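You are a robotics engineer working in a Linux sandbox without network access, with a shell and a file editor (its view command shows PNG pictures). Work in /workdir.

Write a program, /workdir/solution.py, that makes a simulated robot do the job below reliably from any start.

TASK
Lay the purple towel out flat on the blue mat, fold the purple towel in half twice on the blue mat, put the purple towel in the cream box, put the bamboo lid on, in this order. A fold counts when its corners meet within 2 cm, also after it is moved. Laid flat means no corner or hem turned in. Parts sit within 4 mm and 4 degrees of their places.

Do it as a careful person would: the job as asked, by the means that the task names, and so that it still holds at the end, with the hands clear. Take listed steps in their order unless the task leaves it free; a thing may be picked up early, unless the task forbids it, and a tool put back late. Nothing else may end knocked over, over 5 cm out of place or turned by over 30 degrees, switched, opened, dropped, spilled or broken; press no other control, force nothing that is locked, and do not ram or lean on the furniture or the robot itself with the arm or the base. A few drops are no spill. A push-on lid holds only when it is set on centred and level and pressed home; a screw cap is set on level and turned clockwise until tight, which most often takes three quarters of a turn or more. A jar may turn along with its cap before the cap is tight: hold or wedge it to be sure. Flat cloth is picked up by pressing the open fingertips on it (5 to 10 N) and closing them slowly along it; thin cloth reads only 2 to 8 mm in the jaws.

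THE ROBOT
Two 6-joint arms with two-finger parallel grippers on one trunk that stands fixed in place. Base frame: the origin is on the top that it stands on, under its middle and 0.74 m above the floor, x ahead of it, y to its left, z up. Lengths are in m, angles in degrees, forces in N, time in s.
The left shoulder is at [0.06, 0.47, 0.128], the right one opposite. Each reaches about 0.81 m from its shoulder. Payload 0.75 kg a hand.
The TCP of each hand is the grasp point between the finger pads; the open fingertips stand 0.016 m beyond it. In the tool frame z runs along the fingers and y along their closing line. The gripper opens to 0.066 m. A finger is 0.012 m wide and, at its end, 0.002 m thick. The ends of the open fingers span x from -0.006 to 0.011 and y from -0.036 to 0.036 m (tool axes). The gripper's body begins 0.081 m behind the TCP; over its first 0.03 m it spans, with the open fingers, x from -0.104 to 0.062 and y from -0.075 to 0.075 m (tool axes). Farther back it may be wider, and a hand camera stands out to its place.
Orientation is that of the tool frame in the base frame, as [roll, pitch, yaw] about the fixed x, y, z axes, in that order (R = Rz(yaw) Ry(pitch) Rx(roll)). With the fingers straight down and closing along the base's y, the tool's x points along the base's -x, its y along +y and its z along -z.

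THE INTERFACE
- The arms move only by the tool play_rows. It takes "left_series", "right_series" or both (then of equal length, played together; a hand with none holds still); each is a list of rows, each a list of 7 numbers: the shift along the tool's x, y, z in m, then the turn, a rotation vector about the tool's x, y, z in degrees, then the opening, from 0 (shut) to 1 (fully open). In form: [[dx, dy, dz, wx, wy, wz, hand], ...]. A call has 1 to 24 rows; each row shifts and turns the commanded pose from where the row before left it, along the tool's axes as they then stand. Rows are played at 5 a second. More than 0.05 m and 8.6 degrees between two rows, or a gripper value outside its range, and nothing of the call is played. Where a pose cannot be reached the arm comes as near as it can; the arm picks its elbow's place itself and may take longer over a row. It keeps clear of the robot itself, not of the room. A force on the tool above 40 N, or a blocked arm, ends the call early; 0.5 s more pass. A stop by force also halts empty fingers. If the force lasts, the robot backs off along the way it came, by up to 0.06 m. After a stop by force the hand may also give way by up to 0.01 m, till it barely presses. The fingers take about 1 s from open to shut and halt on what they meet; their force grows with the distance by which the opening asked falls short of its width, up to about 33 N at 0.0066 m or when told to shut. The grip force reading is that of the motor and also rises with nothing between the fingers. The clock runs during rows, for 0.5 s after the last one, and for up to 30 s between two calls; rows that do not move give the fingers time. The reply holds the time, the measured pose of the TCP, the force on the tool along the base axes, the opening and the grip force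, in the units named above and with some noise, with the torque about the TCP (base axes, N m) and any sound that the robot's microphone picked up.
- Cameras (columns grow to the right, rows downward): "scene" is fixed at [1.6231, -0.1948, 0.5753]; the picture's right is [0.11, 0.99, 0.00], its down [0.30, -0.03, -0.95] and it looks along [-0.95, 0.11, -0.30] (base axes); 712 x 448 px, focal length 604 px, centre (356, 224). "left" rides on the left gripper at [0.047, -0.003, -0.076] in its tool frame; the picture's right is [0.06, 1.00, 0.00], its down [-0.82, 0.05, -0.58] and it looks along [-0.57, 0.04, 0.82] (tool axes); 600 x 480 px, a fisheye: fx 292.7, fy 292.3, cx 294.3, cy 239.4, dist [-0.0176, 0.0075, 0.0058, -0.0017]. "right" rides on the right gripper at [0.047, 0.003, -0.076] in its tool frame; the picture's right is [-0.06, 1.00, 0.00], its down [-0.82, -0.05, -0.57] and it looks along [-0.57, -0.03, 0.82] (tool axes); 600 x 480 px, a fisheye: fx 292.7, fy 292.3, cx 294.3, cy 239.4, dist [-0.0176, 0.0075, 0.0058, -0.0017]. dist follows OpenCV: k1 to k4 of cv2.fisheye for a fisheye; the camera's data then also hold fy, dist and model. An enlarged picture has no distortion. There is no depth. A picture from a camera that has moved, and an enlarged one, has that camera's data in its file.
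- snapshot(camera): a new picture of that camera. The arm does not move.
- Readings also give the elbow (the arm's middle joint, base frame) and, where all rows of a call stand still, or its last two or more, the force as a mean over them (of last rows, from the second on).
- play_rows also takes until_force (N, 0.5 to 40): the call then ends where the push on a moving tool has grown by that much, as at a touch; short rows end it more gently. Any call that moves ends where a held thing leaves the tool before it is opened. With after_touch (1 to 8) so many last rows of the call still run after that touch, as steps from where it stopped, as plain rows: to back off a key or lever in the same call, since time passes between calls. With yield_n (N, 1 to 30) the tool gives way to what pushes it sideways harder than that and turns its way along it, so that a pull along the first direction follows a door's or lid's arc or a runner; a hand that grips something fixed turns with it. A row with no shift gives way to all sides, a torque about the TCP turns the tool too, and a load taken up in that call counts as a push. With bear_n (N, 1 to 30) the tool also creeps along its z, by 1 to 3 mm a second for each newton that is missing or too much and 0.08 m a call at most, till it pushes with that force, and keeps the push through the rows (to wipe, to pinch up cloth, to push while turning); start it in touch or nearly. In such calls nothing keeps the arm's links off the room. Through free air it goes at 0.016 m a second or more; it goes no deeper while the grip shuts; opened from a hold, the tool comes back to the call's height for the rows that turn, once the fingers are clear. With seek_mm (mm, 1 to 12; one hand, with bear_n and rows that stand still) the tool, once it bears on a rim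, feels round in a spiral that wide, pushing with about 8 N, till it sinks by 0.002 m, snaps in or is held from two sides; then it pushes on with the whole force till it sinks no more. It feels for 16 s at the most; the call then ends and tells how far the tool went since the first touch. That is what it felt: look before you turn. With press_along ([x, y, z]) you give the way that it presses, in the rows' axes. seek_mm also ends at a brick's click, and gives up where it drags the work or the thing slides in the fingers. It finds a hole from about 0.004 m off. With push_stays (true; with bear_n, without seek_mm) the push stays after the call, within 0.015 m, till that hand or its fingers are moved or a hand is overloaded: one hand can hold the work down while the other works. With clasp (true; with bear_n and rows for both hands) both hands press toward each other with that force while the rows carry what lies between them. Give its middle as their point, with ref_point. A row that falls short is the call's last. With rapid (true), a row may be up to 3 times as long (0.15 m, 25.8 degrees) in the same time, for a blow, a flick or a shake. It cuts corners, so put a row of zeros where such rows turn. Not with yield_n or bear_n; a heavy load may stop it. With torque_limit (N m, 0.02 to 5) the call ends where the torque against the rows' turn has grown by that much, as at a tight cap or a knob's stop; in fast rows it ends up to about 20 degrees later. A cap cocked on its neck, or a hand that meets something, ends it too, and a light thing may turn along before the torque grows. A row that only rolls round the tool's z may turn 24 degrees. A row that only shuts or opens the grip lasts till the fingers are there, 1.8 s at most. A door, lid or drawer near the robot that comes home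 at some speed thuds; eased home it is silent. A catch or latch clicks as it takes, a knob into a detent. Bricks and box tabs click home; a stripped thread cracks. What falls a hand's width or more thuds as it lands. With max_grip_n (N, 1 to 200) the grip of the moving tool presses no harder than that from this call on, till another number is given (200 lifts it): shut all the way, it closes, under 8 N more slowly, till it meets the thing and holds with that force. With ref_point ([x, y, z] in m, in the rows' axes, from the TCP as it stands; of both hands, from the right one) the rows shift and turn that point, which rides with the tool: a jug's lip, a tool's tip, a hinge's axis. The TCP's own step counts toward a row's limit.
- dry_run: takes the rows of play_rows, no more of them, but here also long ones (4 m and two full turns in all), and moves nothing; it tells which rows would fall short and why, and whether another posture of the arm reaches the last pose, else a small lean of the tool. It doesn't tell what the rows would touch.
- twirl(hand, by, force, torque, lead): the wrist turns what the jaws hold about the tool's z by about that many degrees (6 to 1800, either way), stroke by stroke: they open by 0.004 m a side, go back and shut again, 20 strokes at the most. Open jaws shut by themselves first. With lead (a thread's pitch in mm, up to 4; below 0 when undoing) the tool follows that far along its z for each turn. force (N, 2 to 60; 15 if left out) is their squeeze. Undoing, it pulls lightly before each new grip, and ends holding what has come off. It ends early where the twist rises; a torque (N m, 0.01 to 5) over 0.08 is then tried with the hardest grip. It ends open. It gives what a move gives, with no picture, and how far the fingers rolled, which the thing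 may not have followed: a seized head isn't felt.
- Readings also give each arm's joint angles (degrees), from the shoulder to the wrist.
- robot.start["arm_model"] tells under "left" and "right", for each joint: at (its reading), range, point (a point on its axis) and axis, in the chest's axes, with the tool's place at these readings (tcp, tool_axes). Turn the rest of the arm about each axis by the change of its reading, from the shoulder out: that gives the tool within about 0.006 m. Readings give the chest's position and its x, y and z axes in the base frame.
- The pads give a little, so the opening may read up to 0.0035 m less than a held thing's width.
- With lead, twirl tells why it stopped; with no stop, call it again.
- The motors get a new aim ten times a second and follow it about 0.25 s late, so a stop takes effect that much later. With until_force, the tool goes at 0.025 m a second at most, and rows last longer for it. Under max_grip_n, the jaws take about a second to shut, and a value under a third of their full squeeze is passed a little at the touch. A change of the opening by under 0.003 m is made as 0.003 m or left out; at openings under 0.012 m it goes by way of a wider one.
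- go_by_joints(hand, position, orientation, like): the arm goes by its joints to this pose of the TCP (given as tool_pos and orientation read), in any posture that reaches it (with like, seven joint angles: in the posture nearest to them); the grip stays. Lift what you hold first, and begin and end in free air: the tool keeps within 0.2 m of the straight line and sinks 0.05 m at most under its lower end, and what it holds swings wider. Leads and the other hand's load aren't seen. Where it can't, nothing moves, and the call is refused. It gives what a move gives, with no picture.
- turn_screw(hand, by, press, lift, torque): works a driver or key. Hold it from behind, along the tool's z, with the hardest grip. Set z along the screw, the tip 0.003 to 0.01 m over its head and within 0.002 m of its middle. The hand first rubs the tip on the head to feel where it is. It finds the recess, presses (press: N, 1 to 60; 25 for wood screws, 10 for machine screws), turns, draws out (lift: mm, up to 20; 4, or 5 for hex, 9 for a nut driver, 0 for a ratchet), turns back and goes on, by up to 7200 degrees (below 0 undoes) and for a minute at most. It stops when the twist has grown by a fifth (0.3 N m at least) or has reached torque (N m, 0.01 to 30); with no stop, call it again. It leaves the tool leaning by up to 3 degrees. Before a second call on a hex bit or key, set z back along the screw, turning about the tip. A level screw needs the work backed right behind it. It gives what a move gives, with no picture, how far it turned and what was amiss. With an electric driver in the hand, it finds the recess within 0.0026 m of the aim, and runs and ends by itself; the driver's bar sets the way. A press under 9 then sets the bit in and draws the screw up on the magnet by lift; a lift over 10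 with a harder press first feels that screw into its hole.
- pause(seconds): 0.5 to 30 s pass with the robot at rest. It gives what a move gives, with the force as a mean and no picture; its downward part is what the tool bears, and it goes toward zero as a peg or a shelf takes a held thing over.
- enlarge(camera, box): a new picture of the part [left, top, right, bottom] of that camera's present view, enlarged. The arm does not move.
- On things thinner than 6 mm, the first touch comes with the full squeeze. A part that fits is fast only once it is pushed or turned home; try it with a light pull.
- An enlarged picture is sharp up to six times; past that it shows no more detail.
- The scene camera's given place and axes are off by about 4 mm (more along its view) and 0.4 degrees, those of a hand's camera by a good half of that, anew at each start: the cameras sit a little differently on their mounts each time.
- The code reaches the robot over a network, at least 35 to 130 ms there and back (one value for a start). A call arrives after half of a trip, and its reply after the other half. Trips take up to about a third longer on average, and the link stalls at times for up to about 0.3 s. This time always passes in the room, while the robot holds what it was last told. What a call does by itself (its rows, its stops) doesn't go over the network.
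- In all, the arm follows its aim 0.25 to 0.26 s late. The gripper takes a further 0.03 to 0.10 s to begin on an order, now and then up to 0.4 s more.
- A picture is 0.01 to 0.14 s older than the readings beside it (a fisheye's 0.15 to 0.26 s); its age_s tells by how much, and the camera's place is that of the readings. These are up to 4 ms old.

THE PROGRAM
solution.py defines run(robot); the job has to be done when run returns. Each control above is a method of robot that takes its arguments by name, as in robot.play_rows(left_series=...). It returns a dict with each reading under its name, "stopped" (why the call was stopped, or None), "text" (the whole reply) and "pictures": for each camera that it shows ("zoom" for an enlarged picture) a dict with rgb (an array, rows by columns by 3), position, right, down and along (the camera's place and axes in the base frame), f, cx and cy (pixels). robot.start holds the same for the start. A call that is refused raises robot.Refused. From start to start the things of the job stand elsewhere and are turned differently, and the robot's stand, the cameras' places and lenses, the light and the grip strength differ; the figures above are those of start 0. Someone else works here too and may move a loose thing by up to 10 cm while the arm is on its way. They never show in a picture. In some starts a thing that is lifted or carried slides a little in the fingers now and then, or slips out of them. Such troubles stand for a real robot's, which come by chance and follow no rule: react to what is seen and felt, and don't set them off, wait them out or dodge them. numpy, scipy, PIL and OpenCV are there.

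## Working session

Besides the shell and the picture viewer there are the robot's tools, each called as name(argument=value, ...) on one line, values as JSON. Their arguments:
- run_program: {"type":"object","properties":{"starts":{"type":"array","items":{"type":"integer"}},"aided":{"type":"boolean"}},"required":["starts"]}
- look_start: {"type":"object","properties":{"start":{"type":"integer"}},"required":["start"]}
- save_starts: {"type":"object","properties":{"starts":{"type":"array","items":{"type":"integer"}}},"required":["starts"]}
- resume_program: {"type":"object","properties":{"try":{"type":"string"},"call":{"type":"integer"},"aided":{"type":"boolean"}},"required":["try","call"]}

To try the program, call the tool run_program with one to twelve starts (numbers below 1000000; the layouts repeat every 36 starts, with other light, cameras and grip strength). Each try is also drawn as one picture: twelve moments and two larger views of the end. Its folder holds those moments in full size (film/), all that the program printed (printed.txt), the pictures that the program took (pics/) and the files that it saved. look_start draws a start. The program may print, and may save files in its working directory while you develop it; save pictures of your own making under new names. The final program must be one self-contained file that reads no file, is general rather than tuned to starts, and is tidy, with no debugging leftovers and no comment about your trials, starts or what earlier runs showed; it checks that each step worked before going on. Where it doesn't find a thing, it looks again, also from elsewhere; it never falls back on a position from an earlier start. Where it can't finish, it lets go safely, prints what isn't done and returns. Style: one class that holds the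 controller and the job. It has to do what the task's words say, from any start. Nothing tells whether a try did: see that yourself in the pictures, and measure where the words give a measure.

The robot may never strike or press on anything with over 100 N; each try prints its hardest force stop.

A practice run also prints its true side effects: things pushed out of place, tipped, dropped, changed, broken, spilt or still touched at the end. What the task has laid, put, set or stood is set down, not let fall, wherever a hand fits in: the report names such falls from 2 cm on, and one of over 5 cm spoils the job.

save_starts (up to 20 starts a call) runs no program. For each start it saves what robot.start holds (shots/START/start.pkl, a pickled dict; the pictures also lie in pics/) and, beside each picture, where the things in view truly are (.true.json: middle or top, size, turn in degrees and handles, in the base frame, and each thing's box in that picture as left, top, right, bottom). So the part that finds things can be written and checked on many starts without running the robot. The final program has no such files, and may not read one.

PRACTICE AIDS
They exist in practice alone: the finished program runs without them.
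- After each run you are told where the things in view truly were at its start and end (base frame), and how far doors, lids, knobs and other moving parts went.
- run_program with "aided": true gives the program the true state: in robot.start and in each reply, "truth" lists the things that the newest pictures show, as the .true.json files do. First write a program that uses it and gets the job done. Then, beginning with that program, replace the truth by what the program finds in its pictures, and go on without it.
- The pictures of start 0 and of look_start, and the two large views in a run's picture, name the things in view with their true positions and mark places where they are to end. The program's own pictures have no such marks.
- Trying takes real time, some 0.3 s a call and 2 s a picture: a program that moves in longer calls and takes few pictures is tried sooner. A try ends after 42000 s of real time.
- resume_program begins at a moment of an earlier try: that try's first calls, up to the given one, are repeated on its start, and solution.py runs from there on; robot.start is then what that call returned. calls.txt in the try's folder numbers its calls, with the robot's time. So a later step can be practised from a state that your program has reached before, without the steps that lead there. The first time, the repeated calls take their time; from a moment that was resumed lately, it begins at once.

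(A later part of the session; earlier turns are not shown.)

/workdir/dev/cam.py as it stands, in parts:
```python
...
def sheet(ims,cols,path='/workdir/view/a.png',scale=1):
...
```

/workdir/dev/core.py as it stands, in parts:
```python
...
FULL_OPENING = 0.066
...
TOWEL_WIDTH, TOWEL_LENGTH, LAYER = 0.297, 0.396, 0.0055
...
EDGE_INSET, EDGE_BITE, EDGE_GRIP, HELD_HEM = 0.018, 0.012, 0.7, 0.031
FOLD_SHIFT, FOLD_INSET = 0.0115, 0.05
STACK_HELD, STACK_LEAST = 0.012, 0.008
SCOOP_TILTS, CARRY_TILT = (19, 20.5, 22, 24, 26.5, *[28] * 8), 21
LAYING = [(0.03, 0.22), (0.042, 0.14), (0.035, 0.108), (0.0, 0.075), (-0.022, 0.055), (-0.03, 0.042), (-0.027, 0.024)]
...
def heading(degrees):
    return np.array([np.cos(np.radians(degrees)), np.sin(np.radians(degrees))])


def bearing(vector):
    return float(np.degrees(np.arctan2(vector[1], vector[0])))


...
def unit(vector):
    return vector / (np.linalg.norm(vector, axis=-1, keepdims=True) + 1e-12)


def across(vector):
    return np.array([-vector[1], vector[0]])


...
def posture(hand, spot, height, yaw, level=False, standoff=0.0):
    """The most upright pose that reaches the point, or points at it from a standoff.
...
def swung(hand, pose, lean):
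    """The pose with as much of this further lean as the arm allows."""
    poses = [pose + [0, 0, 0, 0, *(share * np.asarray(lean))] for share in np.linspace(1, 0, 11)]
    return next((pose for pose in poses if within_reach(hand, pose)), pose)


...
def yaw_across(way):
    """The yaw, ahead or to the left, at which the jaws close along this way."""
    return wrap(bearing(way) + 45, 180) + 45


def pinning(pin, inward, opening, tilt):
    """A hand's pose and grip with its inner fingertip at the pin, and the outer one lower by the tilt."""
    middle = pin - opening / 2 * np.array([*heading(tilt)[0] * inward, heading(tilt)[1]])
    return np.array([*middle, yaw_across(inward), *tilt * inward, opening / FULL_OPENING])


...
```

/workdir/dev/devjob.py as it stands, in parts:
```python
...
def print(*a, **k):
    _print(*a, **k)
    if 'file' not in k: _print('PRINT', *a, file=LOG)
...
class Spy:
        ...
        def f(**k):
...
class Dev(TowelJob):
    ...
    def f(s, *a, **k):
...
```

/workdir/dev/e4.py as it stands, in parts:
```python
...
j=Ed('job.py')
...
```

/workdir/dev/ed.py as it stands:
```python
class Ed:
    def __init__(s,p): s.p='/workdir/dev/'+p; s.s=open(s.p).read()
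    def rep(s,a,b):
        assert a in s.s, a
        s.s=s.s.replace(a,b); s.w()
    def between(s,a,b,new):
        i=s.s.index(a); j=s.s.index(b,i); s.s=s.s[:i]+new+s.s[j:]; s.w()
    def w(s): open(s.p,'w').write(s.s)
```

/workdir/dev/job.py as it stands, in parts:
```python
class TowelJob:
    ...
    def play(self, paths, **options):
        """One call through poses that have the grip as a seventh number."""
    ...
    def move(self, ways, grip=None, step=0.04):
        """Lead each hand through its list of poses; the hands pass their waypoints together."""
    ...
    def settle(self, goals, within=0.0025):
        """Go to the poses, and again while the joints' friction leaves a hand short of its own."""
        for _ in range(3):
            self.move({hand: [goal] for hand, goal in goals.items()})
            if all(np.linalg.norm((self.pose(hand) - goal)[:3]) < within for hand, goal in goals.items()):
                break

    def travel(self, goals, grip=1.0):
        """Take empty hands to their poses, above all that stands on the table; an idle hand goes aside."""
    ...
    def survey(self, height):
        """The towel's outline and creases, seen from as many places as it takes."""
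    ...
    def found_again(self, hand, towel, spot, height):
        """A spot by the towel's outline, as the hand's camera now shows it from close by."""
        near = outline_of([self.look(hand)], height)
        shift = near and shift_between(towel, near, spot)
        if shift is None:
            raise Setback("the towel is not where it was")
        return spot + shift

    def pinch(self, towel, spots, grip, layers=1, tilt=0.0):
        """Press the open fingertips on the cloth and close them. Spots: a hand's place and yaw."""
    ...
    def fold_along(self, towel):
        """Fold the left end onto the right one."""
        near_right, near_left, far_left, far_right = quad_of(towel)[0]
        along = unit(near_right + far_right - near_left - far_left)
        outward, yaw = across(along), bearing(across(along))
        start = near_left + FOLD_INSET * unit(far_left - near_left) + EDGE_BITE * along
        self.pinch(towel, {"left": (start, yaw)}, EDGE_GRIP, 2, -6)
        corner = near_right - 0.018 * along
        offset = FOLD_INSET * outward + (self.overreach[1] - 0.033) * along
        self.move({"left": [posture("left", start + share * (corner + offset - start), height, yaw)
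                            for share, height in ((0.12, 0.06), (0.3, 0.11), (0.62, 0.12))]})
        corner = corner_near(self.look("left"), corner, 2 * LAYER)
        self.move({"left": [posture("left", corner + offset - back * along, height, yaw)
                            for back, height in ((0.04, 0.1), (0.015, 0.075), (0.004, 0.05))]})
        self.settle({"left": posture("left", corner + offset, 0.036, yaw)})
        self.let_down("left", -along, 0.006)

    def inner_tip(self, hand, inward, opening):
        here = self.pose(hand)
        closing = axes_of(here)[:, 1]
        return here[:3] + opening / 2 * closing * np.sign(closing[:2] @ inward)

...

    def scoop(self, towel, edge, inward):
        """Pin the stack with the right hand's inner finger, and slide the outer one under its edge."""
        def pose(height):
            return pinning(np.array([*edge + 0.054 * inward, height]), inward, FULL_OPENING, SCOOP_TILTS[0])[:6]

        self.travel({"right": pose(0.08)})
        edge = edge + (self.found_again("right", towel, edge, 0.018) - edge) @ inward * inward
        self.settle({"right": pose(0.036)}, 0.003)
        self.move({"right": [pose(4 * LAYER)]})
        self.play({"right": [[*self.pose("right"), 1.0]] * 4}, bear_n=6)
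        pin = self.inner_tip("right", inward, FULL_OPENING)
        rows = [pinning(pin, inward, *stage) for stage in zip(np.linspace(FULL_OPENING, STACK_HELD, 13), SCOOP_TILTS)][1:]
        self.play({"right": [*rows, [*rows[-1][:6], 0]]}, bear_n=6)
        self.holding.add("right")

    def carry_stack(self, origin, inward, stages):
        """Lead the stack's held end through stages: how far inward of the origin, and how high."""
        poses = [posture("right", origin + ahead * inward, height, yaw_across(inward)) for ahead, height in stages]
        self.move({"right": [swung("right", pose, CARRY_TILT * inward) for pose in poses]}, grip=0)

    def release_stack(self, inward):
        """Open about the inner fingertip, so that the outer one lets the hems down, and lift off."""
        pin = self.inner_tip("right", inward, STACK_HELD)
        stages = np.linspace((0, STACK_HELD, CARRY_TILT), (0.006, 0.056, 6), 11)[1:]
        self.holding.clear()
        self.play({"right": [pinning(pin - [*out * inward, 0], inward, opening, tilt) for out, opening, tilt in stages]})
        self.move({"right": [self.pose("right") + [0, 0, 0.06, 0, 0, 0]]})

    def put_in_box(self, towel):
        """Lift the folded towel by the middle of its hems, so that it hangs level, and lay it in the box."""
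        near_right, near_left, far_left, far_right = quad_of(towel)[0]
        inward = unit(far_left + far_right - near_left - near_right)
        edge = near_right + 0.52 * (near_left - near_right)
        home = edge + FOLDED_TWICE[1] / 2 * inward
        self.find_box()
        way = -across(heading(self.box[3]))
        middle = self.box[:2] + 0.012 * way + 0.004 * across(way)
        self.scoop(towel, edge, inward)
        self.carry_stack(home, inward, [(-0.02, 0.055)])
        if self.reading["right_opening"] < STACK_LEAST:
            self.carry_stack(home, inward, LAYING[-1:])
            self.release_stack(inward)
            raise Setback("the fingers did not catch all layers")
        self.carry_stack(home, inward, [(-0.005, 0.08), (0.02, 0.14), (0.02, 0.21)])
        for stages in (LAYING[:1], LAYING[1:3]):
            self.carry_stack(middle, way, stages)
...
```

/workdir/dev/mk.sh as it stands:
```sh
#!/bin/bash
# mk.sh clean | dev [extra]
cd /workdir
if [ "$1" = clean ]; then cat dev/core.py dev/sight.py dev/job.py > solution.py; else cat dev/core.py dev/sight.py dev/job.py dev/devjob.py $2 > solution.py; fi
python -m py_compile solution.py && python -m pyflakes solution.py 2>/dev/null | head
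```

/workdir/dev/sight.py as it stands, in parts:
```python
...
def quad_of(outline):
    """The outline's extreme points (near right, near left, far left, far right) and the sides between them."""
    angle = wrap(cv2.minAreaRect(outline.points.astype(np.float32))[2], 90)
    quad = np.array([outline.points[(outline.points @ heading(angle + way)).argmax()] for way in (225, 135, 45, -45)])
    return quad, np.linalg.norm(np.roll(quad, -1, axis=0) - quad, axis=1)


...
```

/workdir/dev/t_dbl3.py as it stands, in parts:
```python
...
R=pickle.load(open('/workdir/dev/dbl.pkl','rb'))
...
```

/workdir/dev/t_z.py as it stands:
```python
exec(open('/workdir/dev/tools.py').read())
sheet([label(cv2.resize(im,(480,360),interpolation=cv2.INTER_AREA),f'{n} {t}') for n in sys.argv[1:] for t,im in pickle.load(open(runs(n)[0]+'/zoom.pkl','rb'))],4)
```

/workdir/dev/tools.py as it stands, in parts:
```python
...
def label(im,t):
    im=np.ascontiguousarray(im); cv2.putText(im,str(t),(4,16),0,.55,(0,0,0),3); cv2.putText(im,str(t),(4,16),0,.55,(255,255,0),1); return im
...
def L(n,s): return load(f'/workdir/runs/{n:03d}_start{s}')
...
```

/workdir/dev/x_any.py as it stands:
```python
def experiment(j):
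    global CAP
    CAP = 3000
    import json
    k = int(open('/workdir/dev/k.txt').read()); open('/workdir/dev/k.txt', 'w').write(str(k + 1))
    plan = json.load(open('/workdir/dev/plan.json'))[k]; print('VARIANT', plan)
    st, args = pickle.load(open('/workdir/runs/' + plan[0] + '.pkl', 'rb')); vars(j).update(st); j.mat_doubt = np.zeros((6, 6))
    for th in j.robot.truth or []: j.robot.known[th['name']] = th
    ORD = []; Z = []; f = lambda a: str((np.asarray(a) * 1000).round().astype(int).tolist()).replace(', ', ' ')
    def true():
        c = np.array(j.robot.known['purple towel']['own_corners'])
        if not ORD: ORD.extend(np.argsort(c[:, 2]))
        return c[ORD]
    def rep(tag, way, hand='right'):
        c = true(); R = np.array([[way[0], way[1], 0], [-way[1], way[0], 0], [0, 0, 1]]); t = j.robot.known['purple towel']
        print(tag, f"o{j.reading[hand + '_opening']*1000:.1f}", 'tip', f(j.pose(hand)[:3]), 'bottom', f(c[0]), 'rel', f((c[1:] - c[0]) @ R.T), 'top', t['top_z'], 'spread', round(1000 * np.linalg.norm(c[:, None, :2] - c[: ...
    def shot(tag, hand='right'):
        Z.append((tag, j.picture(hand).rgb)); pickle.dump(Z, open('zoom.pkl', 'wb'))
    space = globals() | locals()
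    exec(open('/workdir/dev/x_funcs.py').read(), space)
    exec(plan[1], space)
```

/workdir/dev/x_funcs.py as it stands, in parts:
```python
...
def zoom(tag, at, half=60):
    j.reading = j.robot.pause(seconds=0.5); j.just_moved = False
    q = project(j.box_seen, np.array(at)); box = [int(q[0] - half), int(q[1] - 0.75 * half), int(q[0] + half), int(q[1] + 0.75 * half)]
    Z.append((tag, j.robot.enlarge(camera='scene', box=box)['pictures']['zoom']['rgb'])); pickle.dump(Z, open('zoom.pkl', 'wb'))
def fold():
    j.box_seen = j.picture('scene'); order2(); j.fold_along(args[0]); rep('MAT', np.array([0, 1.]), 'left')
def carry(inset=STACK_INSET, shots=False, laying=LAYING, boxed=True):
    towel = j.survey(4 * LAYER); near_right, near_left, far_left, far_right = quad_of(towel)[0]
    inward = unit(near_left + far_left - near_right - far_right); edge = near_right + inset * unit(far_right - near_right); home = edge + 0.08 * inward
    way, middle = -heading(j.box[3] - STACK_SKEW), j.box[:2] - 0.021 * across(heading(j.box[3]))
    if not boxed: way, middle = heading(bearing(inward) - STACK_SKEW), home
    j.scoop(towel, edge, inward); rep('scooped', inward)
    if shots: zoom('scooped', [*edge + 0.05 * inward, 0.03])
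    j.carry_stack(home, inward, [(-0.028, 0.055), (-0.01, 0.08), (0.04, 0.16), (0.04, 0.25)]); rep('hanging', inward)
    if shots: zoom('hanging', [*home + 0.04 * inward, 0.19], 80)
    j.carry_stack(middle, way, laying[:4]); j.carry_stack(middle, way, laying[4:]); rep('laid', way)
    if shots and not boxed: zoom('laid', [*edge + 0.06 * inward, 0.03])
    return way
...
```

```bash
cd /workdir/dev; python t_f5.py put_in_box right 82; python - <<'E'
exec(open('tools.py').read())
ims=[]
for s in (52,54):
    V,C=L(82,s); idx=[i for i,e in enumerate(V) if e['step'] in('put_in_box','scoop') or e['step']=='find_box' and e['call']>150 and e['call']<196]
    print(s,[(i,V[i]['name'],V[i]['step'],V[i]['call']) for i in idx])
    ims+=[label(cv2.resize(V[i]['rgb'],(480,384)),f"{s} {i} {V[i]['step']}") for i in idx if V[i]['name']=='right'][-4:]
sheet(ims,4)
E
```

```text
== 82 52 153 matoff [-2 1 0]
153 tip [318 -185 299] [14 -1 -1] o65.9 Ar [231 -42 3] Br [2 -7 6] Bl [-2 -10 11] Al [2 9 17] | Al-tip [-85 152 -279] top 0.03
157 tip [253 58 85] [92 19  2] o65.9 Ar [231 -42 3] Br [2 -7 6] Bl [-2 -10 11] Al [2 9 17] | Al-tip [-20 -91 -65] top 0.03
160 tip [253 55 26] [91 19  1] o65.9 Ar [231 -42 3] Br [2 -7 6] Bl [-2 -10 11] Al [2 9 17] | Al-tip [-20 -88 -6] top 0.03
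161 tip [253 56 12] [92 19  1] o65.9 Ar [231 -42 3] Br [2 -7 6] Bl [-2 -10 11] Al [2 9 17] | Al-tip [-20 -89 8] top 0.03
162 tip [253 56 12] [92 19  1] o65.7 Ar [231 -42 3] Br [2 -7 6] Bl [-2 -10 11] Al [2 9 17] | Al-tip [-20 -89 8] top 0.03
163 tip [278 62 11] [92 29  2] o10.8 Ar [232 -20 4] Br [1 -17 10] Bl [-4 -18 16] Al [2 -4 24] | Al-tip [-44 -86 17] top 0.052
164 tip [286 50 27] [91 21  0] o10.4 Ar [237 -25 3] Br [4 -21 22] Bl [0 -22 30] Al [8 -9 38] | Al-tip [-41 -84 14] top 0.069
165 tip [321 61 209] [92 30 20] o10.4 Ar [262 48 148] Br [-6 -48 14] Bl [-9 -52 22] Al [5 -53 43] | Al-tip [-54 -66 -18] top 0.253
166 tip [351 -220 222] [ 15   6 -19] o10.4 Ar [354 -165 178] Br [-35 18 14] Bl [-40 16 18] Al [-50 0 41] | Al-tip [-47 55 -3] top 0.263
169 tip [352 -234 115] [ 13   6 -20] o10.4 Ar [367 -182 79] Br [-34 17 0] Bl [-41 13 1] Al [-58 2 25] | Al-tip [-43 54 -11] top 0.156
172 tip [333 -171 26] [ 14   5 -20] o10.4 Ar [295 -133 9] Br [-17 -7 -1] Bl [-28 -15 -1] Al [-46 -18 14] | Al-tip [-84 20 -3] top 0.068
173 tip [326 -147 18] [14  1 -7] o56.0 Ar [299 -134 8] Br [-19 -6 0] Bl [-31 -13 0] Al [-55 -17 10] | Al-tip [-82 -4 0] top 0.056
174 tip [324 -148 73] [14  1 -8] o55.9 Ar [296 -134 8] Br [-18 -6 0] Bl [-30 -14 0] Al [-56 -19 9] | Al-tip [-84 -5 -56] top 0.053
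175 tip [317 -193 316] [14  1  1] o65.7 Ar [296 -134 8] Br [-18 -6 0] Bl [-30 -14 0] Al [-56 -19 9] | Al-tip [-77 40 -299] top 0.053
== 82 54 167 matoff [3 5 0]
167 tip [364 -266 308] [-6  0 -1] o65.7 Ar [233 -100 3] Br [-2 -3 6] Bl [-5 -5 12] Al [0 14 20] | Al-tip [-131 180 -285] top 0.031
171 tip [258 -1 64] [87 18 -1] o65.7 Ar [233 -100 3] Br [-2 -3 6] Bl [-5 -5 12] Al [0 14 20] | Al-tip [-25 -85 -41] top 0.031
174 tip [262 2 39] [87 19  0] o65.7 Ar [233 -100 3] Br [-2 -3 6] Bl [-5 -5 12] Al [0 14 20] | Al-tip [-29 -88 -16] top 0.031
175 tip [257 1 25] [87 19 -1] o65.7 Ar [233 -100 3] Br [-2 -3 6] Bl [-5 -5 12] Al [0 14 20] | Al-tip [-24 -87 -2] top 0.031
176 tip [256 -1 10] [88 19 -1] o65.7 Ar [233 -100 3] Br [-2 -3 6] Bl [-5 -5 12] Al [0 14 20] | Al-tip [-23 -85 13] top 0.031
177 tip [256 -1 10] [88 19 -1] o65.7 Ar [233 -100 3] Br [-2 -3 6] Bl [-5 -5 12] Al [0 14 20] | Al-tip [-23 -85 13] top 0.031
178 tip [284 4 11] [88 29  0] o12.5 Ar [235 -82 3] Br [-2 -5 7] Bl [-6 -5 13] Al [2 13 28] | Al-tip [-47 -73 20] top 0.055
179 tip [289 -8 33] [87 20 -3] o11.9 Ar [239 -85 6] Br [0 -8 15] Bl [-4 -9 22] Al [6 5 46] | Al-tip [-44 -72 19] top 0.078
180 tip [328 2 209] [88 25  7] o11.9 Ar [272 -32 157] Br [-2 -16 11] Bl [-3 -19 16] Al [8 -28 47] | Al-tip [-48 -62 -5] top 0.255
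181 tip [383 -308 220] [ -5  -2 -20] o11.6 Ar [360 -259 163] Br [-17 7 12] Bl [-21 8 17] Al [-34 0 51] | Al-tip [-57 49 -6] top 0.264
184 tip [382 -321 114] [ -7  -2 -20] o11.6 Ar [370 -274 57] Br [-18 14 13] Bl [-22 16 18] Al [-35 9 52] | Al-tip [-47 56 -5] top 0.159
187 tip [390 -255 27] [ -6  -2 -21] o11.6 Ar [311 -202 8] Br [-10 -4 5] Bl [-11 -2 11] Al [9 -3 24] | Al-tip [-70 50 5] top 0.07
188 tip [391 -230 17] [-7 -2 -7] o56.4 Ar [294 -201 9] Br [-8 -6 5] Bl [-11 -5 11] Al [6 -1 17] | Al-tip [-91 28 9] top 0.036
189 tip [389 -230 71] [-6 -2 -7] o56.4 Ar [293 -201 9] Br [-7 -6 5] Bl [-10 -5 11] Al [7 -1 17] | Al-tip [-89 28 -45] top 0.036
190 tip [368 -267 317] [-5  1  1] o66.0 Ar [293 -201 9] Br [-7 -6 5] Bl [-10 -5 11] Al [7 -1 17] | Al-tip [-68 65 -291] top 0.036
194 tip [319 -197 124] [-2  0  1] o66.0 Ar [293 -201 9] Br [-7 -6 5] Bl [-10 -5 11] Al [7 -1 17] | Al-tip [-19 -5 -98] top 0.036
== 82 55 337 matoff [-1 -1 0]
337 tip [335 -260 306] [-7  0 -1] o65.5 Ar [214 -101 3] Br [5 -6 6] Bl [-3 -7 10] Al [1 -1 27] | Al-tip [-120 158 -276] top 0.031
341 tip [238 -7 70] [88 18 -1] o65.5 Ar [214 -101 3] Br [5 -6 6] Bl [-3 -7 10] Al [1 -1 27] | Al-tip [-23 -95 -40] top 0.031
344 tip [240 -2 35] [88 19  0] o65.5 Ar [214 -101 3] Br [5 -6 6] Bl [-3 -7 10] Al [1 -1 27] | Al-tip [-25 -100 -5] top 0.031
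345 tip [238 -3 26] [88 19  0] o65.5 Ar [214 -101 3] Br [5 -6 6] Bl [-3 -7 10] Al [1 -1 27] | Al-tip [-23 -99 4] top 0.031
346 tip [238 -4 10] [88 19 -1] o65.5 Ar [214 -101 3] Br [5 -6 6] Bl [-3 -7 10] Al [1 -1 27] | Al-tip [-23 -98 20] top 0.031
347 tip [238 -4 10] [88 19 -1] o65.5 Ar [214 -101 3] Br [5 -6 6] Bl [-3 -7 10] Al [1 -1 27] | Al-tip [-23 -98 20] top 0.031
348 tip [263 0 9] [89 29  0] o9.3 Ar [215 -84 6] Br [4 -11 3] Bl [-4 -11 12] Al [2 -7 26] | Al-tip [-46 -91 23] top 0.05
349 tip [270 -11 35] [88 20 -3] o8.7 Ar [221 -90 22] Br [4 -11 -1] Bl [-3 -12 13] Al [7 -11 23] | Al-tip [-42 -90 10] top 0.075
350 tip [309 -2 207] [88 23  4] o8.7 Ar [232 -21 177] Br [2 -11 -6] Bl [1 -20 2] Al [12 -38 14] | Al-tip [-65 -57 -16] top 0.25
351 tip [357 -307 221] [ -6  -2 -20] o8.7 Ar [377 -249 183] Br [-12 3 -3] Bl [-28 15 9] Al [-53 10 19] | Al-tip [-33 68 -19] top 0.258
354 tip [352 -320 115] [ -7  -2 -20] o8.7 Ar [365 -244 94] Br [-16 -8 -20] Bl [-35 1 -11] Al [-50 -5 4] | Al-tip [-37 71 -17] top 0.152
52 [(47, 'right', 'find_box', 156), (48, 'scene', 'find_box', 157), (49, 'right', 'scoop', 160), (50, 'scene', 'put_in_box', 169), (51, 'scene', 'put_in_box', 172), (52, 'right', 'find_box', 178), (53, 'scene', 'find_box', 179)]
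54 [(52, 'right', 'find_box', 170), (53, 'scene', 'find_box', 171), (54, 'right', 'scoop', 174), (55, 'scene', 'put_in_box', 184), (56, 'scene', 'put_in_box', 187), (57, 'right', 'find_box', 193), (58, 'scene', 'find_box', 194), (59, 'right', 'put_in_box', 197)]
```

View /workdir/view/a.png

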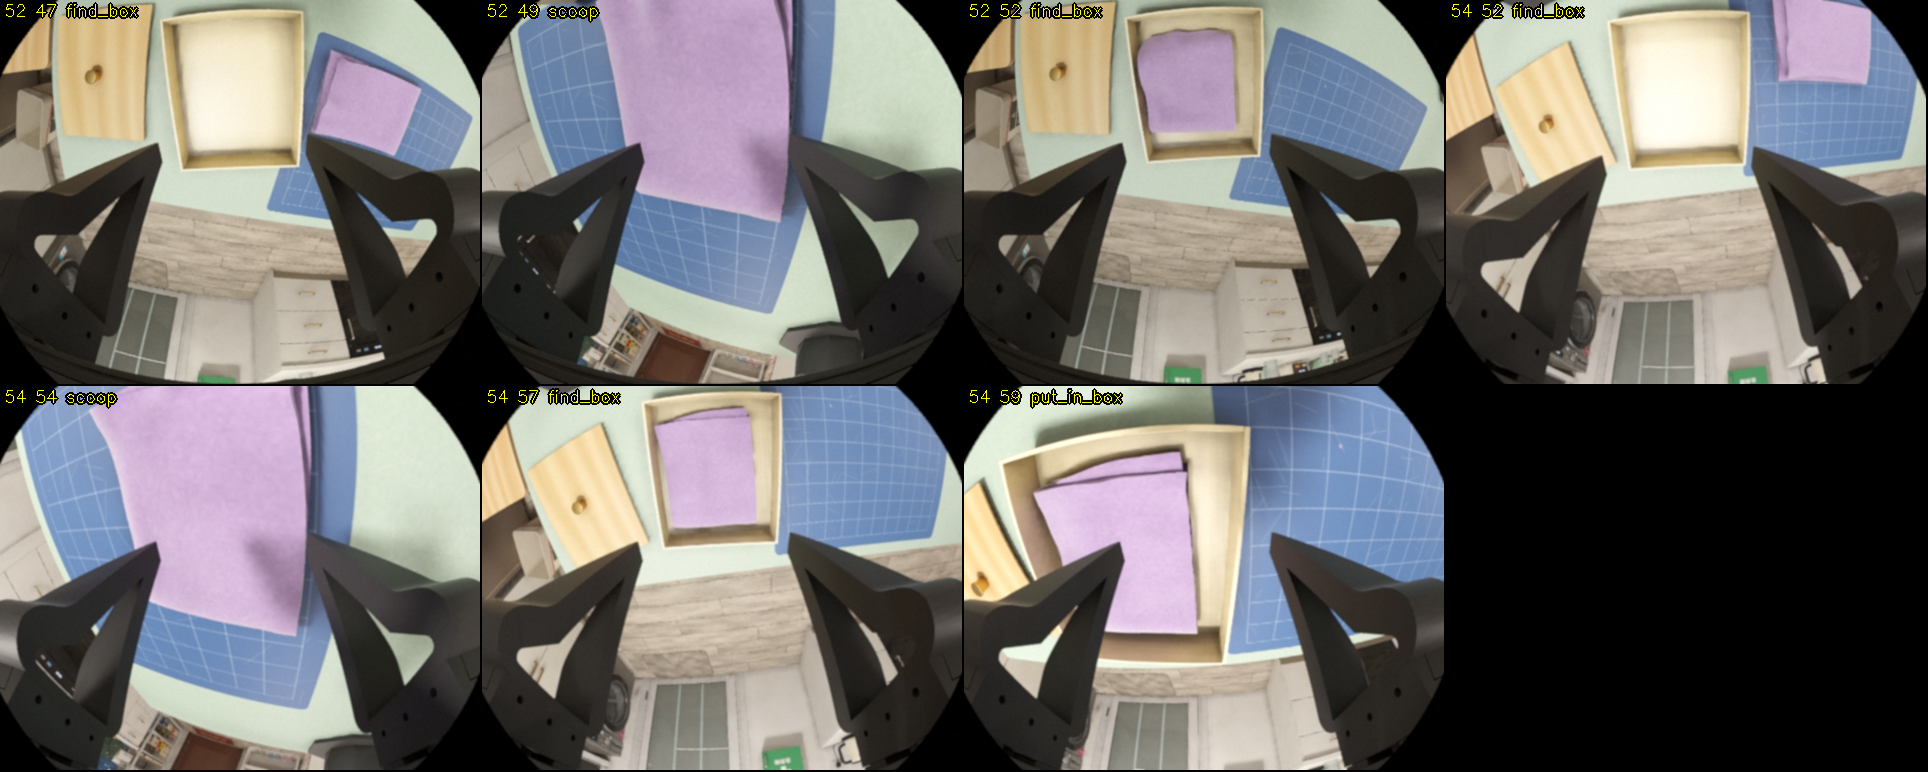

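```bash
cd /workdir/dev; python - <<'E'
exec(open('ed.py').read())
e=Ed('core.py')
e.rep("SCOOP_TILTS, CARRY_TILT = (19, 20.5, 22, 24, 26.5, *[28] * 8), 21","SCOOPS = {2: (0.046, 0.035, 0.007), 4: (0.066, 0.054, 0.0215)}\nMOST_TILT, CARRY_TILT = 28, 21")
e=Ed('job.py')
e.between("    def scoop(self","    def carry_stack",'''    def scoop(self, hand, towel, edge, inward, layers):
        """Pin the layers with the inner finger, and slide the outer one under their edge."""
        opening, depth, rise = SCOOPS[layers]
        stages = [(gap, min(np.degrees(np.arcsin(min(rise / gap, 1))), MOST_TILT))
                  for gap in np.linspace(opening, STACK_HELD * layers / 4, 13)]

        def pose(height):
            return pinning(np.array([*edge + depth * inward, height]), inward, *stages[0])[:6]

        self.travel({hand: pose(rise + 0.058)}, opening / FULL_OPENING)
        edge = edge + (self.found_again(hand, towel, edge, 0.8 * layers * LAYER) - edge) @ inward * inward
        self.settle({hand: pose(layers * LAYER + 0.014)}, 0.003)
        self.move({hand: [pose(rise)]})
        self.play({hand: [[*self.pose(hand), self.grip[hand]]] * 4}, bear_n=6)
        pin = self.inner_tip(hand, inward, opening)
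        rows = [pinning(pin, inward, *stage) for stage in stages[1:]]
        self.play({hand: [*rows, [*rows[-1][:6], 0]]}, bear_n=6)
        self.holding.add(hand)

''')
e.rep("self.scoop(towel, edge, inward)",'self.scoop("right", towel, edge, inward, 4)')
e.rep('''        start = near_left + FOLD_INSET * unit(far_left - near_left) + EDGE_BITE * along
        self.pinch(towel, {"left": (start, yaw)}, EDGE_GRIP, 2, -6)
        corner = near_right - 0.018 * along
''','''        self.scoop("left", towel, near_left + FOLD_INSET * unit(far_left - near_left), along, 2)
        start, corner = self.pose("left")[:2], near_right
''')
e.rep('''for share, height in ((0.12, 0.06), (0.3, 0.11), (0.62, 0.12))]})''','''for share, height in ((0.02, 0.035), (0.1, 0.065), (0.3, 0.11), (0.62, 0.12))]}, grip=0)''')
s=open('x_funcs.py').read()
s=s.replace("j.scoop(towel, edge, inward)","j.scoop('right', towel, edge, inward, 4)")
s+='''
def held(p, z, bear, tilt, roll=0):
    w = heading(bear); return swung('right', posture('right', p, z, yaw_across(w)), tilt * w + roll * across(w))
def rel(tag, way):
    c = true(); p = j.pose('right'); R = np.array([[way[0], way[1], 0], [-way[1], way[0], 0], [0, 0, 1]])
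    print(tag, f"o{j.reading['right_opening']*1000:.1f} z{p[2]*1000:.0f} lean", (R[:2, :2] @ p[4:]).round().astype(int), 'Ar-tip', f((c[0] - p[:3]) @ R.T), 'rel', f((c[1:] - c[0]) @ R.T), 'top', j.robot.known['purple towel']['top_z'], 'spread', round(1000 * np.linalg.norm(c[:, None, :2] - c[:, :2], axis=-1).max()))
def box(share=0.5, hang=0, lay=None, shots=True, off=0.008):
    towel = j.survey(4 * LAYER); near_right, near_left, far_left, far_right = quad_of(towel)[0]
    inward = unit(far_left + far_right - near_right - near_left); edge = near_right + share * (near_left - near_right); home = edge + 0.0715 * inward; b0 = bearing(inward)
    way = -across(heading(j.box[3])); b1 = bearing(way); middle = j.box[:2] + off * way + (share - 0.5) * 0.189 * across(way)
    j.scoop('right', towel, edge, inward, 4); rel('scooped', inward)
    j.move({'right': [held(home + a * inward, z, b0, t) for a, z, t in ((-0.02, 0.05, 15), (-0.005, 0.08, max(hang, 0)))]}, grip=0); rel('low', inward)
    j.move({'right': [held(home + 0.01 * inward, z, b0 + d, hang) for z, d in ((0.12, -10), (0.16, -50), (0.21, -90))]}, grip=0); rel('lifted', heading(b0 - 90))
    lay = lay or [(0.035, 0.22, hang, 0), (0.05, 0.14, hang, 0), (0.04, 0.108, hang, 0), (0.0, 0.075, hang, 0), (-0.022, 0.055, hang / 2 + 5, 0), (-0.03, 0.042, 15, 0), (-0.027, 0.024, 21, 0)]
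    for part in (lay[:1], lay[1:3], lay[3:4], lay[4:5], lay[5:]):
        j.move({'right': [held(middle + a * way + l * across(way), z, b1, t) for a, z, t, l in part]}, grip=0); rel('stage', way)
        if shots and part[0] in (lay[0], lay[3]): zoom('stage', j.pose('right')[:3] - [0, 0, 0.03], 70)
        if shots and part[0] in (lay[0], lay[3]): shot('stage')
    j.release_stack(way); rel('UP', way)
    j.travel({'right': posture('right', j.box[:2] + 0.02 * heading(j.box[3]), 0.16, j.box[3])}); shot('in box')
'''
open('x_funcs.py','w').write(s)
import json
json.dump([["082_start52/states/127_fold_along", "fold(); box(0.5,-10)"]],open('plan.json','w'))
E
echo 0 > k.txt; ./mk.sh dev dev/x_any.py; ls ../runs/082_start52/states | grep fold
```

```text
127_fold_along.pkl
98_fold_across.pkl
```

resume_program(try="082_start52", call=127, aided=true)

```text
start 52: the program ran to its end; ended at 174 s after 0 calls; force stops 0; side effects: none; picture: runs/083_start52/film.png
truly, at the start (base frame, m): purple towel middle [0.318, 0.486, 0.02], its own corners [[0.311, 0.407, 0.003], [0.44, 0.487, 0.009], [0.238, 0.565, 0.003], [0.274, 0.401, 0.003]], 32% lying open; blue mat top [0.385, 0.155, 0.0], turned 90.0 degrees; cream box top [0.332, -0.167, 0.005], turned 106.0 degrees; cream box middle [0.332, -0.167, 0.028], turned 106.0 degrees; bamboo lid middle [0.333, -0.438, 0.017], turned 92.0 degrees
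truly, at the end (base frame, m): purple towel middle [0.299, 0.134, 0.006], its own corners [[0.239, -0.071, 0.017], [0.224, 0.324, 0.016], [0.224, 0.337, 0.004], [0.234, -0.062, 0.004]], 52% lying open; blue mat top [0.385, 0.155, 0.0], turned 90.0 degrees; cream box top [0.334, -0.185, 0.005], turned 104.0 degrees; cream box middle [0.334, -0.185, 0.028], turned 104.0 degrees; bamboo lid middle [0.333, -0.438, 0.017], turned 92.0 degrees; lamp cover board middle [0.245, 0.35, -0.187], turned 90.0 degrees; lamp tube board middle [0.245, -0.26, -0.183], turned 90.0 degrees
VARIANT ['082_start52/states/127_fold_along', 'fold(); box(0.5,-10)']
Traceback (most recent call last):
  File "solution.py", line 1501, in run
    try: experiment(j)
         ~~~~~~~~~~^^^
  File "solution.py", line 1526, in experiment
    exec(open('/workdir/dev/x_funcs.py').read(), space)
    ~~~~^^^^^^^^^^^^^^^^^^^^^^^^^^^^^^^^^^^^^^^^^^^^^^^
  File "<string>", line 9, in <module>
NameError: name 'STACK_INSET' is not defined. Did you mean: 'STACK_LEAST'?
```

```bash
cd /workdir/dev; sed -i 's/inset=STACK_INSET/inset=0.035/; s/STACK_SKEW/9/g' x_funcs.py; echo 0 > k.txt
```

```text
(no output)
```

resume_program(try="082_start52", call=127, aided=true)

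```text
start 52: the program ran to its end; ended at 245 s after 49 calls; force stops 0; side effects: none; picture: runs/084_start52/film.png
truly, at the start (base frame, m): purple towel middle [0.318, 0.486, 0.02], its own corners [[0.311, 0.407, 0.003], [0.44, 0.487, 0.009], [0.238, 0.565, 0.003], [0.274, 0.401, 0.003]], 32% lying open; blue mat top [0.385, 0.155, 0.0], turned 90.0 degrees; cream box top [0.332, -0.167, 0.005], turned 106.0 degrees; cream box middle [0.332, -0.167, 0.028], turned 106.0 degrees; bamboo lid middle [0.333, -0.438, 0.017], turned 92.0 degrees
truly, at the end (base frame, m): purple towel middle [0.332, -0.186, 0.019], its own corners [[0.222, -0.151, 0.011], [0.216, -0.155, 0.018], [0.232, -0.144, 0.025], [0.234, -0.153, 0.008]], 25% lying open; blue mat top [0.385, 0.155, 0.0], turned 90.0 degrees; cream box top [0.332, -0.178, 0.005], turned 104.0 degrees; cream box middle [0.332, -0.178, 0.028], turned 104.0 degrees; bamboo lid middle [0.333, -0.438, 0.017], turned 92.0 degrees; lamp tube board middle [0.245, -0.26, -0.183], turned 90.0 degrees
VARIANT ['082_start52/states/127_fold_along', 'fold(); box(0.5,-10)']
MAT o46.4 tip [286 -62 78] bottom [233 -56 3] rel [[-9 -2 6] [-10 -2 12] [4 -13 18]] top 0.047 spread 18
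scooped o12.9 z10 lean [28  1] Ar-tip [-45 -81 -7] rel [[1 -14 14] [1 -14 20] [12 -3 23]] top 0.052 spread 16
low o12.2 z71 lean [0 0] Ar-tip [-54 -53 -35] rel [[2 -27 22] [4 -27 30] [32 -32 55]] top 0.113 spread 45
lifted o11.4 z198 lean [-23   6] Ar-tip [-49 -45 -41] rel [[-2 -25 21] [10 -28 19] [122 -18 43]] top 0.237 spread 123
stage o11.2 z219 lean [-11   0] Ar-tip [-48 -42 -44] rel [[-5 -21 18] [9 -29 16] [123 -11 63]] top 0.258 spread 129
stage o11.2 z115 lean [-10   1] Ar-tip [-51 -39 -42] rel [[-6 -22 17] [9 -28 14] [100 -44 62]] top 0.155 spread 109
stage o11.2 z75 lean [-10   0] Ar-tip [-45 -46 -46] rel [[-9 -10 15] [-1 -14 20] [85 -40 68]] top 0.115 spread 98
stage o11.2 z53 lean [ 0 -1] Ar-tip [-31 -58 -45] rel [[-8 -7 8] [-4 -10 14] [94 -8 82]] top 0.094 spread 102
stage o11.0 z26 lean [21  0] Ar-tip [-32 -75 -18] rel [[-8 -9 3] [-5 -16 5] [26 -1 73]] top 0.081 spread 35
UP o55.7 z74 lean [ 7 -1] Ar-tip [-6 -91 -66] rel [[-5 -11 3] [-2 -18 10] [-9 0 17]] top 0.038 spread 19
```

```bash
cd /workdir/dev; python t_z.py 84
```

```text
(no output)
```

View /workdir/view/a.png

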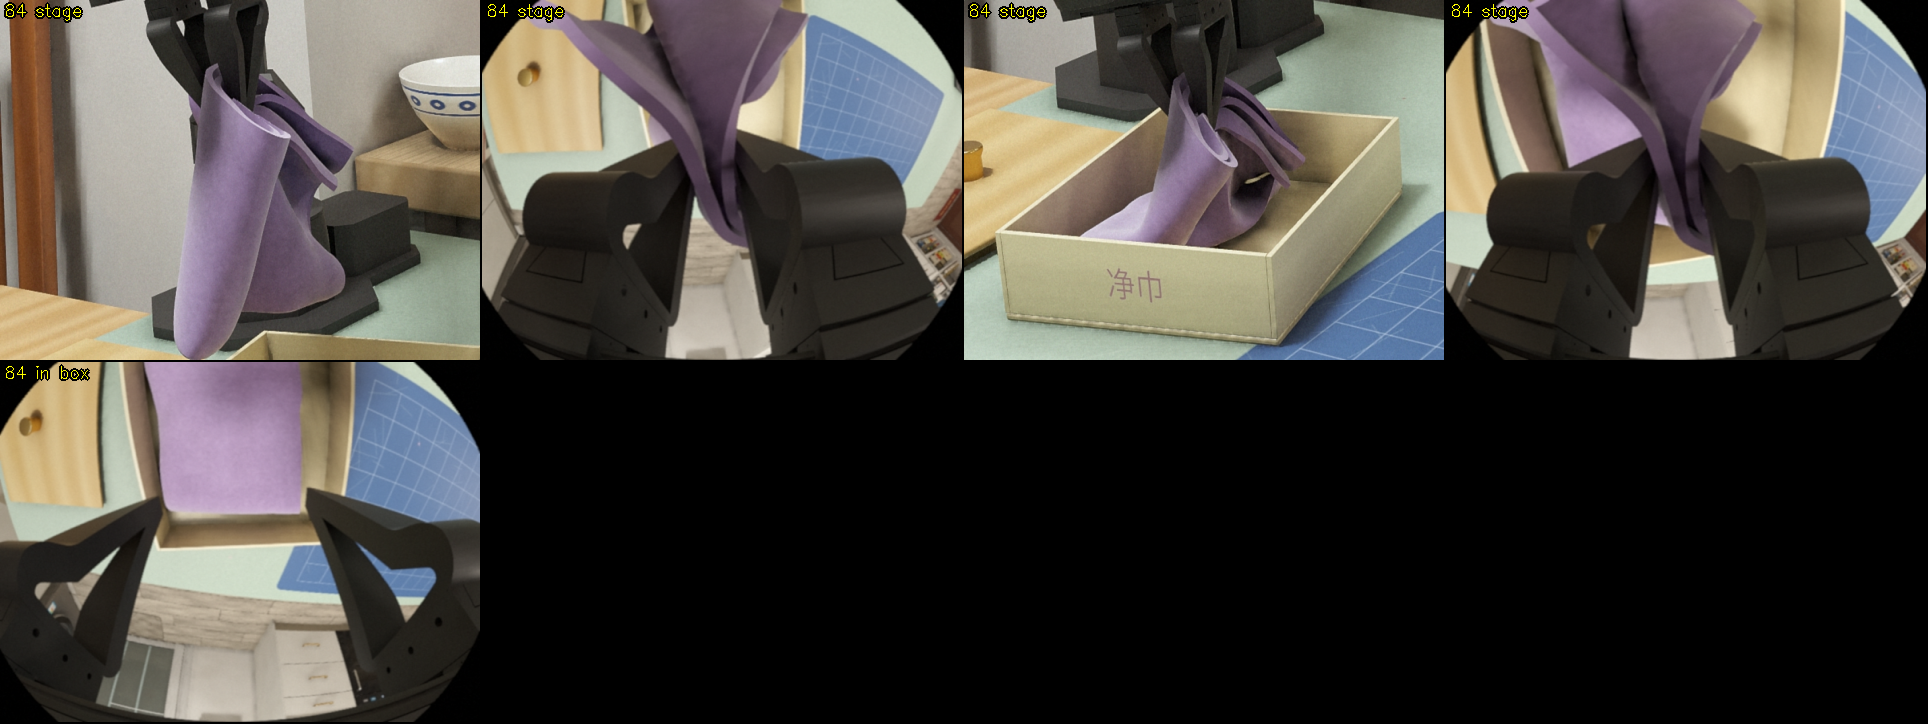

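```bash
cd /workdir/dev; python t_f5.py fold_along left 84 | head -16; python - <<'E'
exec(open('ed.py').read())
e=Ed('job.py')
e.rep("(0.006, 0.056, 6), 11)","(0.003, 0.05, 3), 11)")
import json
json.dump([["082_start52/states/127_fold_along", "fold(); box(0.5,8,off=0,lay=[(0.035,0.22,8,-0.03),(0.05,0.14,8,-0.03),(0.042,0.108,8,-0.03),(0.003,0.075,8,-0.03),(-0.022,0.055,12,-0.025),(-0.032,0.04,17,-0.012),(-0.031,0.028,21,0.005),(-0.026,0.024,21,0.016)])"]],open('plan.json','w'))
s=open('x_funcs.py').read()
s=s.replace("j.box[:2] + 0.02 * heading(j.box[3]), 0.16","j.box[:2] - 0.03 * heading(j.box[3]), 0.2")
s=s.replace("    j.scoop('right', towel, edge, inward, 4); rel('scooped', inward)","    Z.append(('mat', j.views[-1]['rgb'])); j.scoop('right', towel, edge, inward, 4); rel('scooped', inward)")
s=s.replace("        if shots and part[0] in (lay[0], lay[3]): shot('stage')\n","")
s=s.replace("    j.release_stack(way); rel('UP', way)","    if shots: zoom('laid', j.pose('right')[:3], 60)\n    j.release_stack(way); rel('UP', way)")
open('x_funcs.py','w').write(s)
E
echo 0 > k.txt; ./mk.sh dev dev/x_any.py
```

```text
== 84 52 1 matoff [-2 1 0]
1 tip [280 320 63] [ 2  0 -8] o46.0 Ar [234 -62 4] Br [5 -9 13] Bl [-10 386 12] Al [-10 399 0] | Al-tip [-56 17 -59] top 0.017
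4 tip [278 326 23] [ 2  1 -9] o46.0 Ar [234 -62 4] Br [5 -9 13] Bl [-10 386 12] Al [-10 399 0] | Al-tip [-54 11 -19] top 0.017
5 tip [278 326 3] [ 2  0 -9] o46.0 Ar [234 -62 4] Br [5 -9 13] Bl [-10 386 12] Al [-10 399 0] | Al-tip [-54 11 1] top 0.017
6 tip [278 326 3] [ 2  0 -9] o46.0 Ar [234 -62 4] Br [5 -9 13] Bl [-10 386 12] Al [-10 399 0] | Al-tip [-54 11 1] top 0.017
7 tip [282 307 3] [  2   1 -28] o7.2 Ar [233 -56 4] Br [4 -9 13] Bl [16 352 39] Al [14 366 17] | Al-tip [-35 3 18] top 0.043
8 tip [284 99 117] [1 0 0] o4.4 Ar [233 -56 4] Br [4 -9 13] Bl [4 140 131] Al [12 160 121] | Al-tip [-39 5 8] top 0.136
11 tip [288 -20 54] [2 0 0] o4.4 Ar [233 -56 4] Br [4 -9 12] Bl [7 19 67] Al [16 40 58] | Al-tip [-39 4 8] top 0.073
12 tip [285 -29 36] [2 0 0] o4.4 Ar [233 -56 4] Br [3 -9 10] Bl [4 11 49] Al [13 31 40] | Al-tip [-39 4 8] top 0.056
13 tip [287 -47 35] [2 0 0] o39.3 Ar [233 -56 3] Br [2 -9 6] Bl [2 -10 13] Al [13 4 19] | Al-tip [-41 -5 -13] top 0.049
14 tip [288 -63 78] [ 2  1 -2] o46.4 Ar [233 -56 3] Br [2 -9 6] Bl [2 -10 12] Al [13 4 18] | Al-tip [-42 11 -57] top 0.047
```

resume_program(try="082_start52", call=127, aided=true)

```text
start 52: the program ran to its end; ended at 244 s after 50 calls; force stops 0; side effects: none; picture: runs/085_start52/film.png
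truly, at the start (base frame, m): purple towel middle [0.318, 0.486, 0.02], its own corners [[0.311, 0.407, 0.003], [0.44, 0.487, 0.009], [0.238, 0.565, 0.003], [0.274, 0.401, 0.003]], 32% lying open; blue mat top [0.385, 0.155, 0.0], turned 90.0 degrees; cream box top [0.332, -0.167, 0.005], turned 106.0 degrees; cream box middle [0.332, -0.167, 0.028], turned 106.0 degrees; bamboo lid middle [0.333, -0.438, 0.017], turned 92.0 degrees
truly, at the end (base frame, m): purple towel middle [0.34, -0.181, 0.019], its own corners [[0.237, -0.13, 0.014], [0.228, -0.144, 0.017], [0.24, -0.127, 0.024], [0.245, -0.127, 0.009]], 25% lying open; blue mat top [0.385, 0.155, 0.0], turned 90.0 degrees; cream box top [0.333, -0.182, 0.005], turned 104.0 degrees; cream box middle [0.333, -0.182, 0.028], turned 104.0 degrees; bamboo lid middle [0.333, -0.438, 0.017], turned 92.0 degrees; lamp tube board middle [0.245, -0.26, -0.183], turned 90.0 degrees
VARIANT ['082_start52/states/127_fold_along', 'fold(); box(0.5,8,off=0,lay=[(0.035,0.22,8,-0.03),(0.05,0.14,8,-0.03),(0.042,0.108,8,-0.03),(0.003,0.075,8,-0.03),(-0.022,0.055,12,-0.025),(-0.032,0.04,17,-0.012),(-0.031,0.028,21,0.005),(-0.026,0.024,21,0.016)])']
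MAT o46.7 tip [288 -62 78] bottom [233 -57 3] rel [[-9 -2 6] [-13 -1 12] [-2 -7 19]] top 0.029 spread 13
scooped o14.1 z11 lean [28  0] Ar-tip [-45 -81 -7] rel [[1 -13 12] [-1 -17 18] [6 -7 26]] top 0.055 spread 17
low o12.2 z69 lean [ 8 -2] Ar-tip [-55 -53 -41] rel [[0 -23 16] [-1 -22 23] [14 -25 51]] top 0.112 spread 28
lifted o11.2 z198 lean [-13   7] Ar-tip [-61 1 -48] rel [[-8 -55 31] [8 -62 19] [134 -71 42]] top 0.243 spread 152
stage o11.0 z221 lean [7 0] Ar-tip [-50 15 -57] rel [[-20 -43 21] [-8 -53 13] [-1 -85 57]] top 0.264 spread 85
stage o11.0 z117 lean [8 1] Ar-tip [-52 25 -48] rel [[-13 -45 6] [-5 -53 2] [-5 -69 37]] top 0.16 spread 69
stage o11.0 z72 lean [ 9 -1] Ar-tip [-56 -31 -61] rel [[1 -19 13] [13 -28 11] [9 -29 44]] top 0.114 spread 31
stage o11.0 z55 lean [12  0] Ar-tip [-42 -60 -47] rel [[2 -9 3] [14 -19 2] [6 -8 24]] top 0.097 spread 23
stage o11.0 z26 lean [21  0] Ar-tip [-46 -75 -17] rel [[-1 -8 5] [9 -22 8] [-2 -5 18]] top 0.066 spread 24
UP o50.0 z76 lean [ 4 -1] Ar-tip [-25 -88 -67] rel [[1 -8 5] [12 -21 8] [-1 -5 15]] top 0.041 spread 24
```

```bash
cd /workdir/dev; python t_z.py 85
```

```text
(no output)
```

View /workdir/view/a.png

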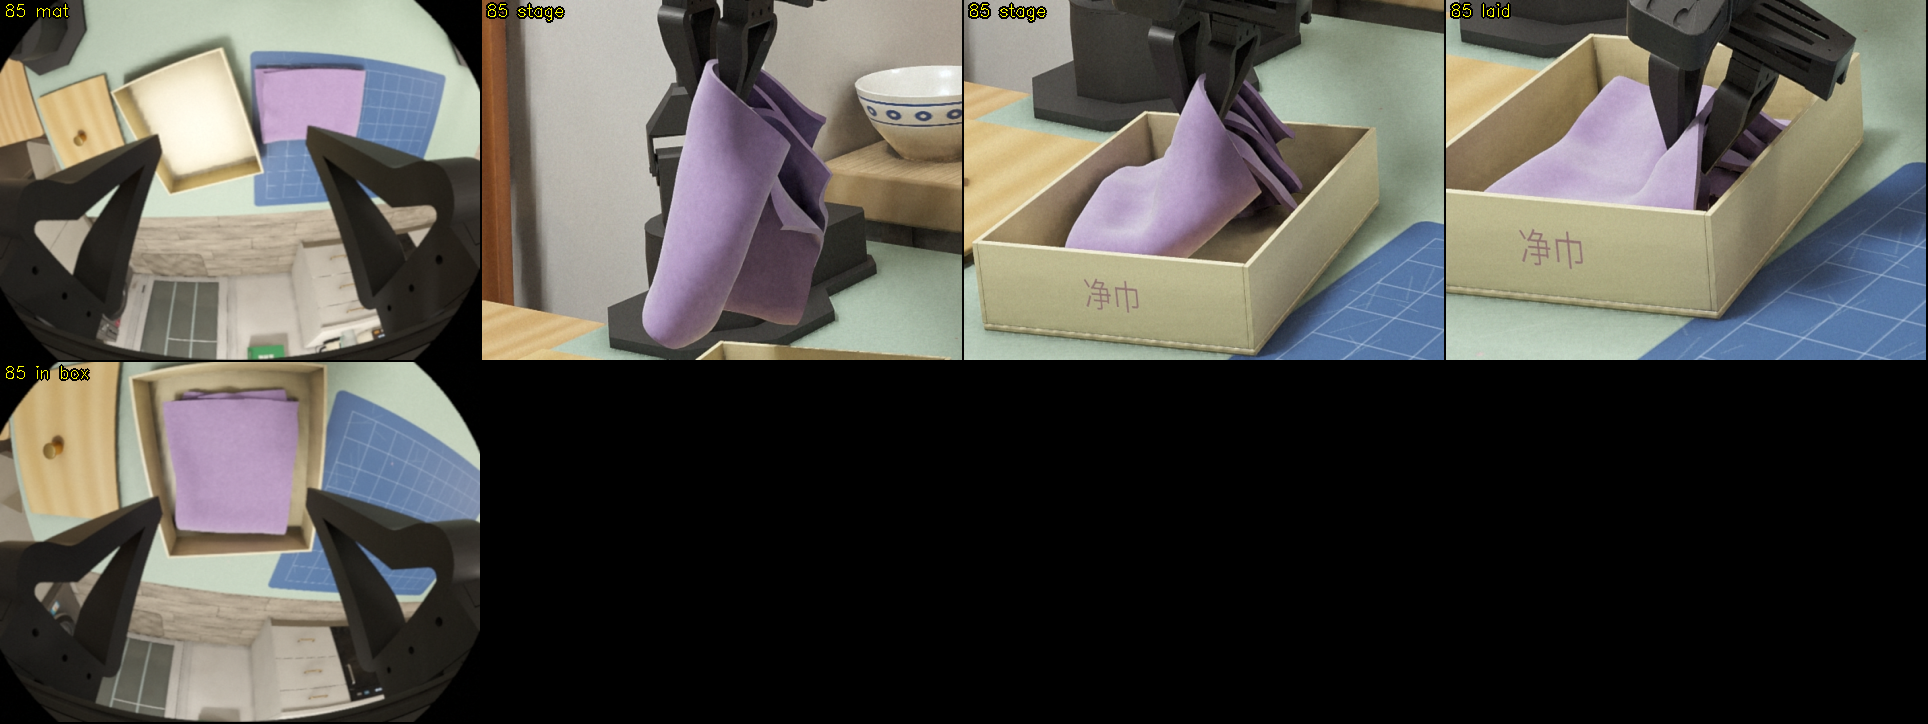

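```bash
cd /workdir/dev; cat >> x_funcs.py <<'E'
def pat(hand, spot, yaw, floor=0, force=4, grip=0.7, tag='pat', way=np.array([0, 1.])):
    j.move({hand: [posture(hand, spot, floor + h, yaw) for h in (0.06, 4 * LAYER)]}, grip=grip)
    j.play({hand: [[*j.pose(hand), grip]] * 4}, bear_n=force)
    j.move({hand: [j.pose(hand) + [0, 0, 0.05, 0, 0, 0]]}); rep(tag, way, hand)
def pat2(*insets):
    c = true()[0]
    for a, b in insets: pat('left', c[:2] + [a, b], 0)
def patbox(*places):
    way = -across(heading(j.box[3]))
    for a, l in places: pat('right', j.box[:2] + a * way + l * across(way), j.box[3], 0.004, way=way)
def lay(t=-5, drag=1):
    return [(a, z, tt, drag * l) for a, z, tt, l in [(0.035,0.22,t,-0.03),(0.05,0.14,t,-0.03),(0.042,0.108,t,-0.03),(0.003,0.075,t,-0.03),(-0.022,0.055,t/2+6,-0.025),(-0.032,0.04,15,-0.012),(-0.031,0.028,21,0.005),(-0.026,0.024,21,0.016)]]
E
python - <<'E'
import json
json.dump([["082_start52/states/127_fold_along", "fold(); pat2((0.05,0.035)); box(0.5,-8,off=0,lay=lay(-8),shots=False); patbox((-0.02,0.005),(-0.02,-0.04))"],
["059_start40/states/104_fold_along", "fold(); pat2((0.05,0.035)); box(0.5,-8,off=0,lay=lay(-8),shots=False); patbox((-0.02,0.005),(-0.02,-0.04))"]],open('plan.json','w'))
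E
echo 0 > k.txt
```

```text
(no output)
```

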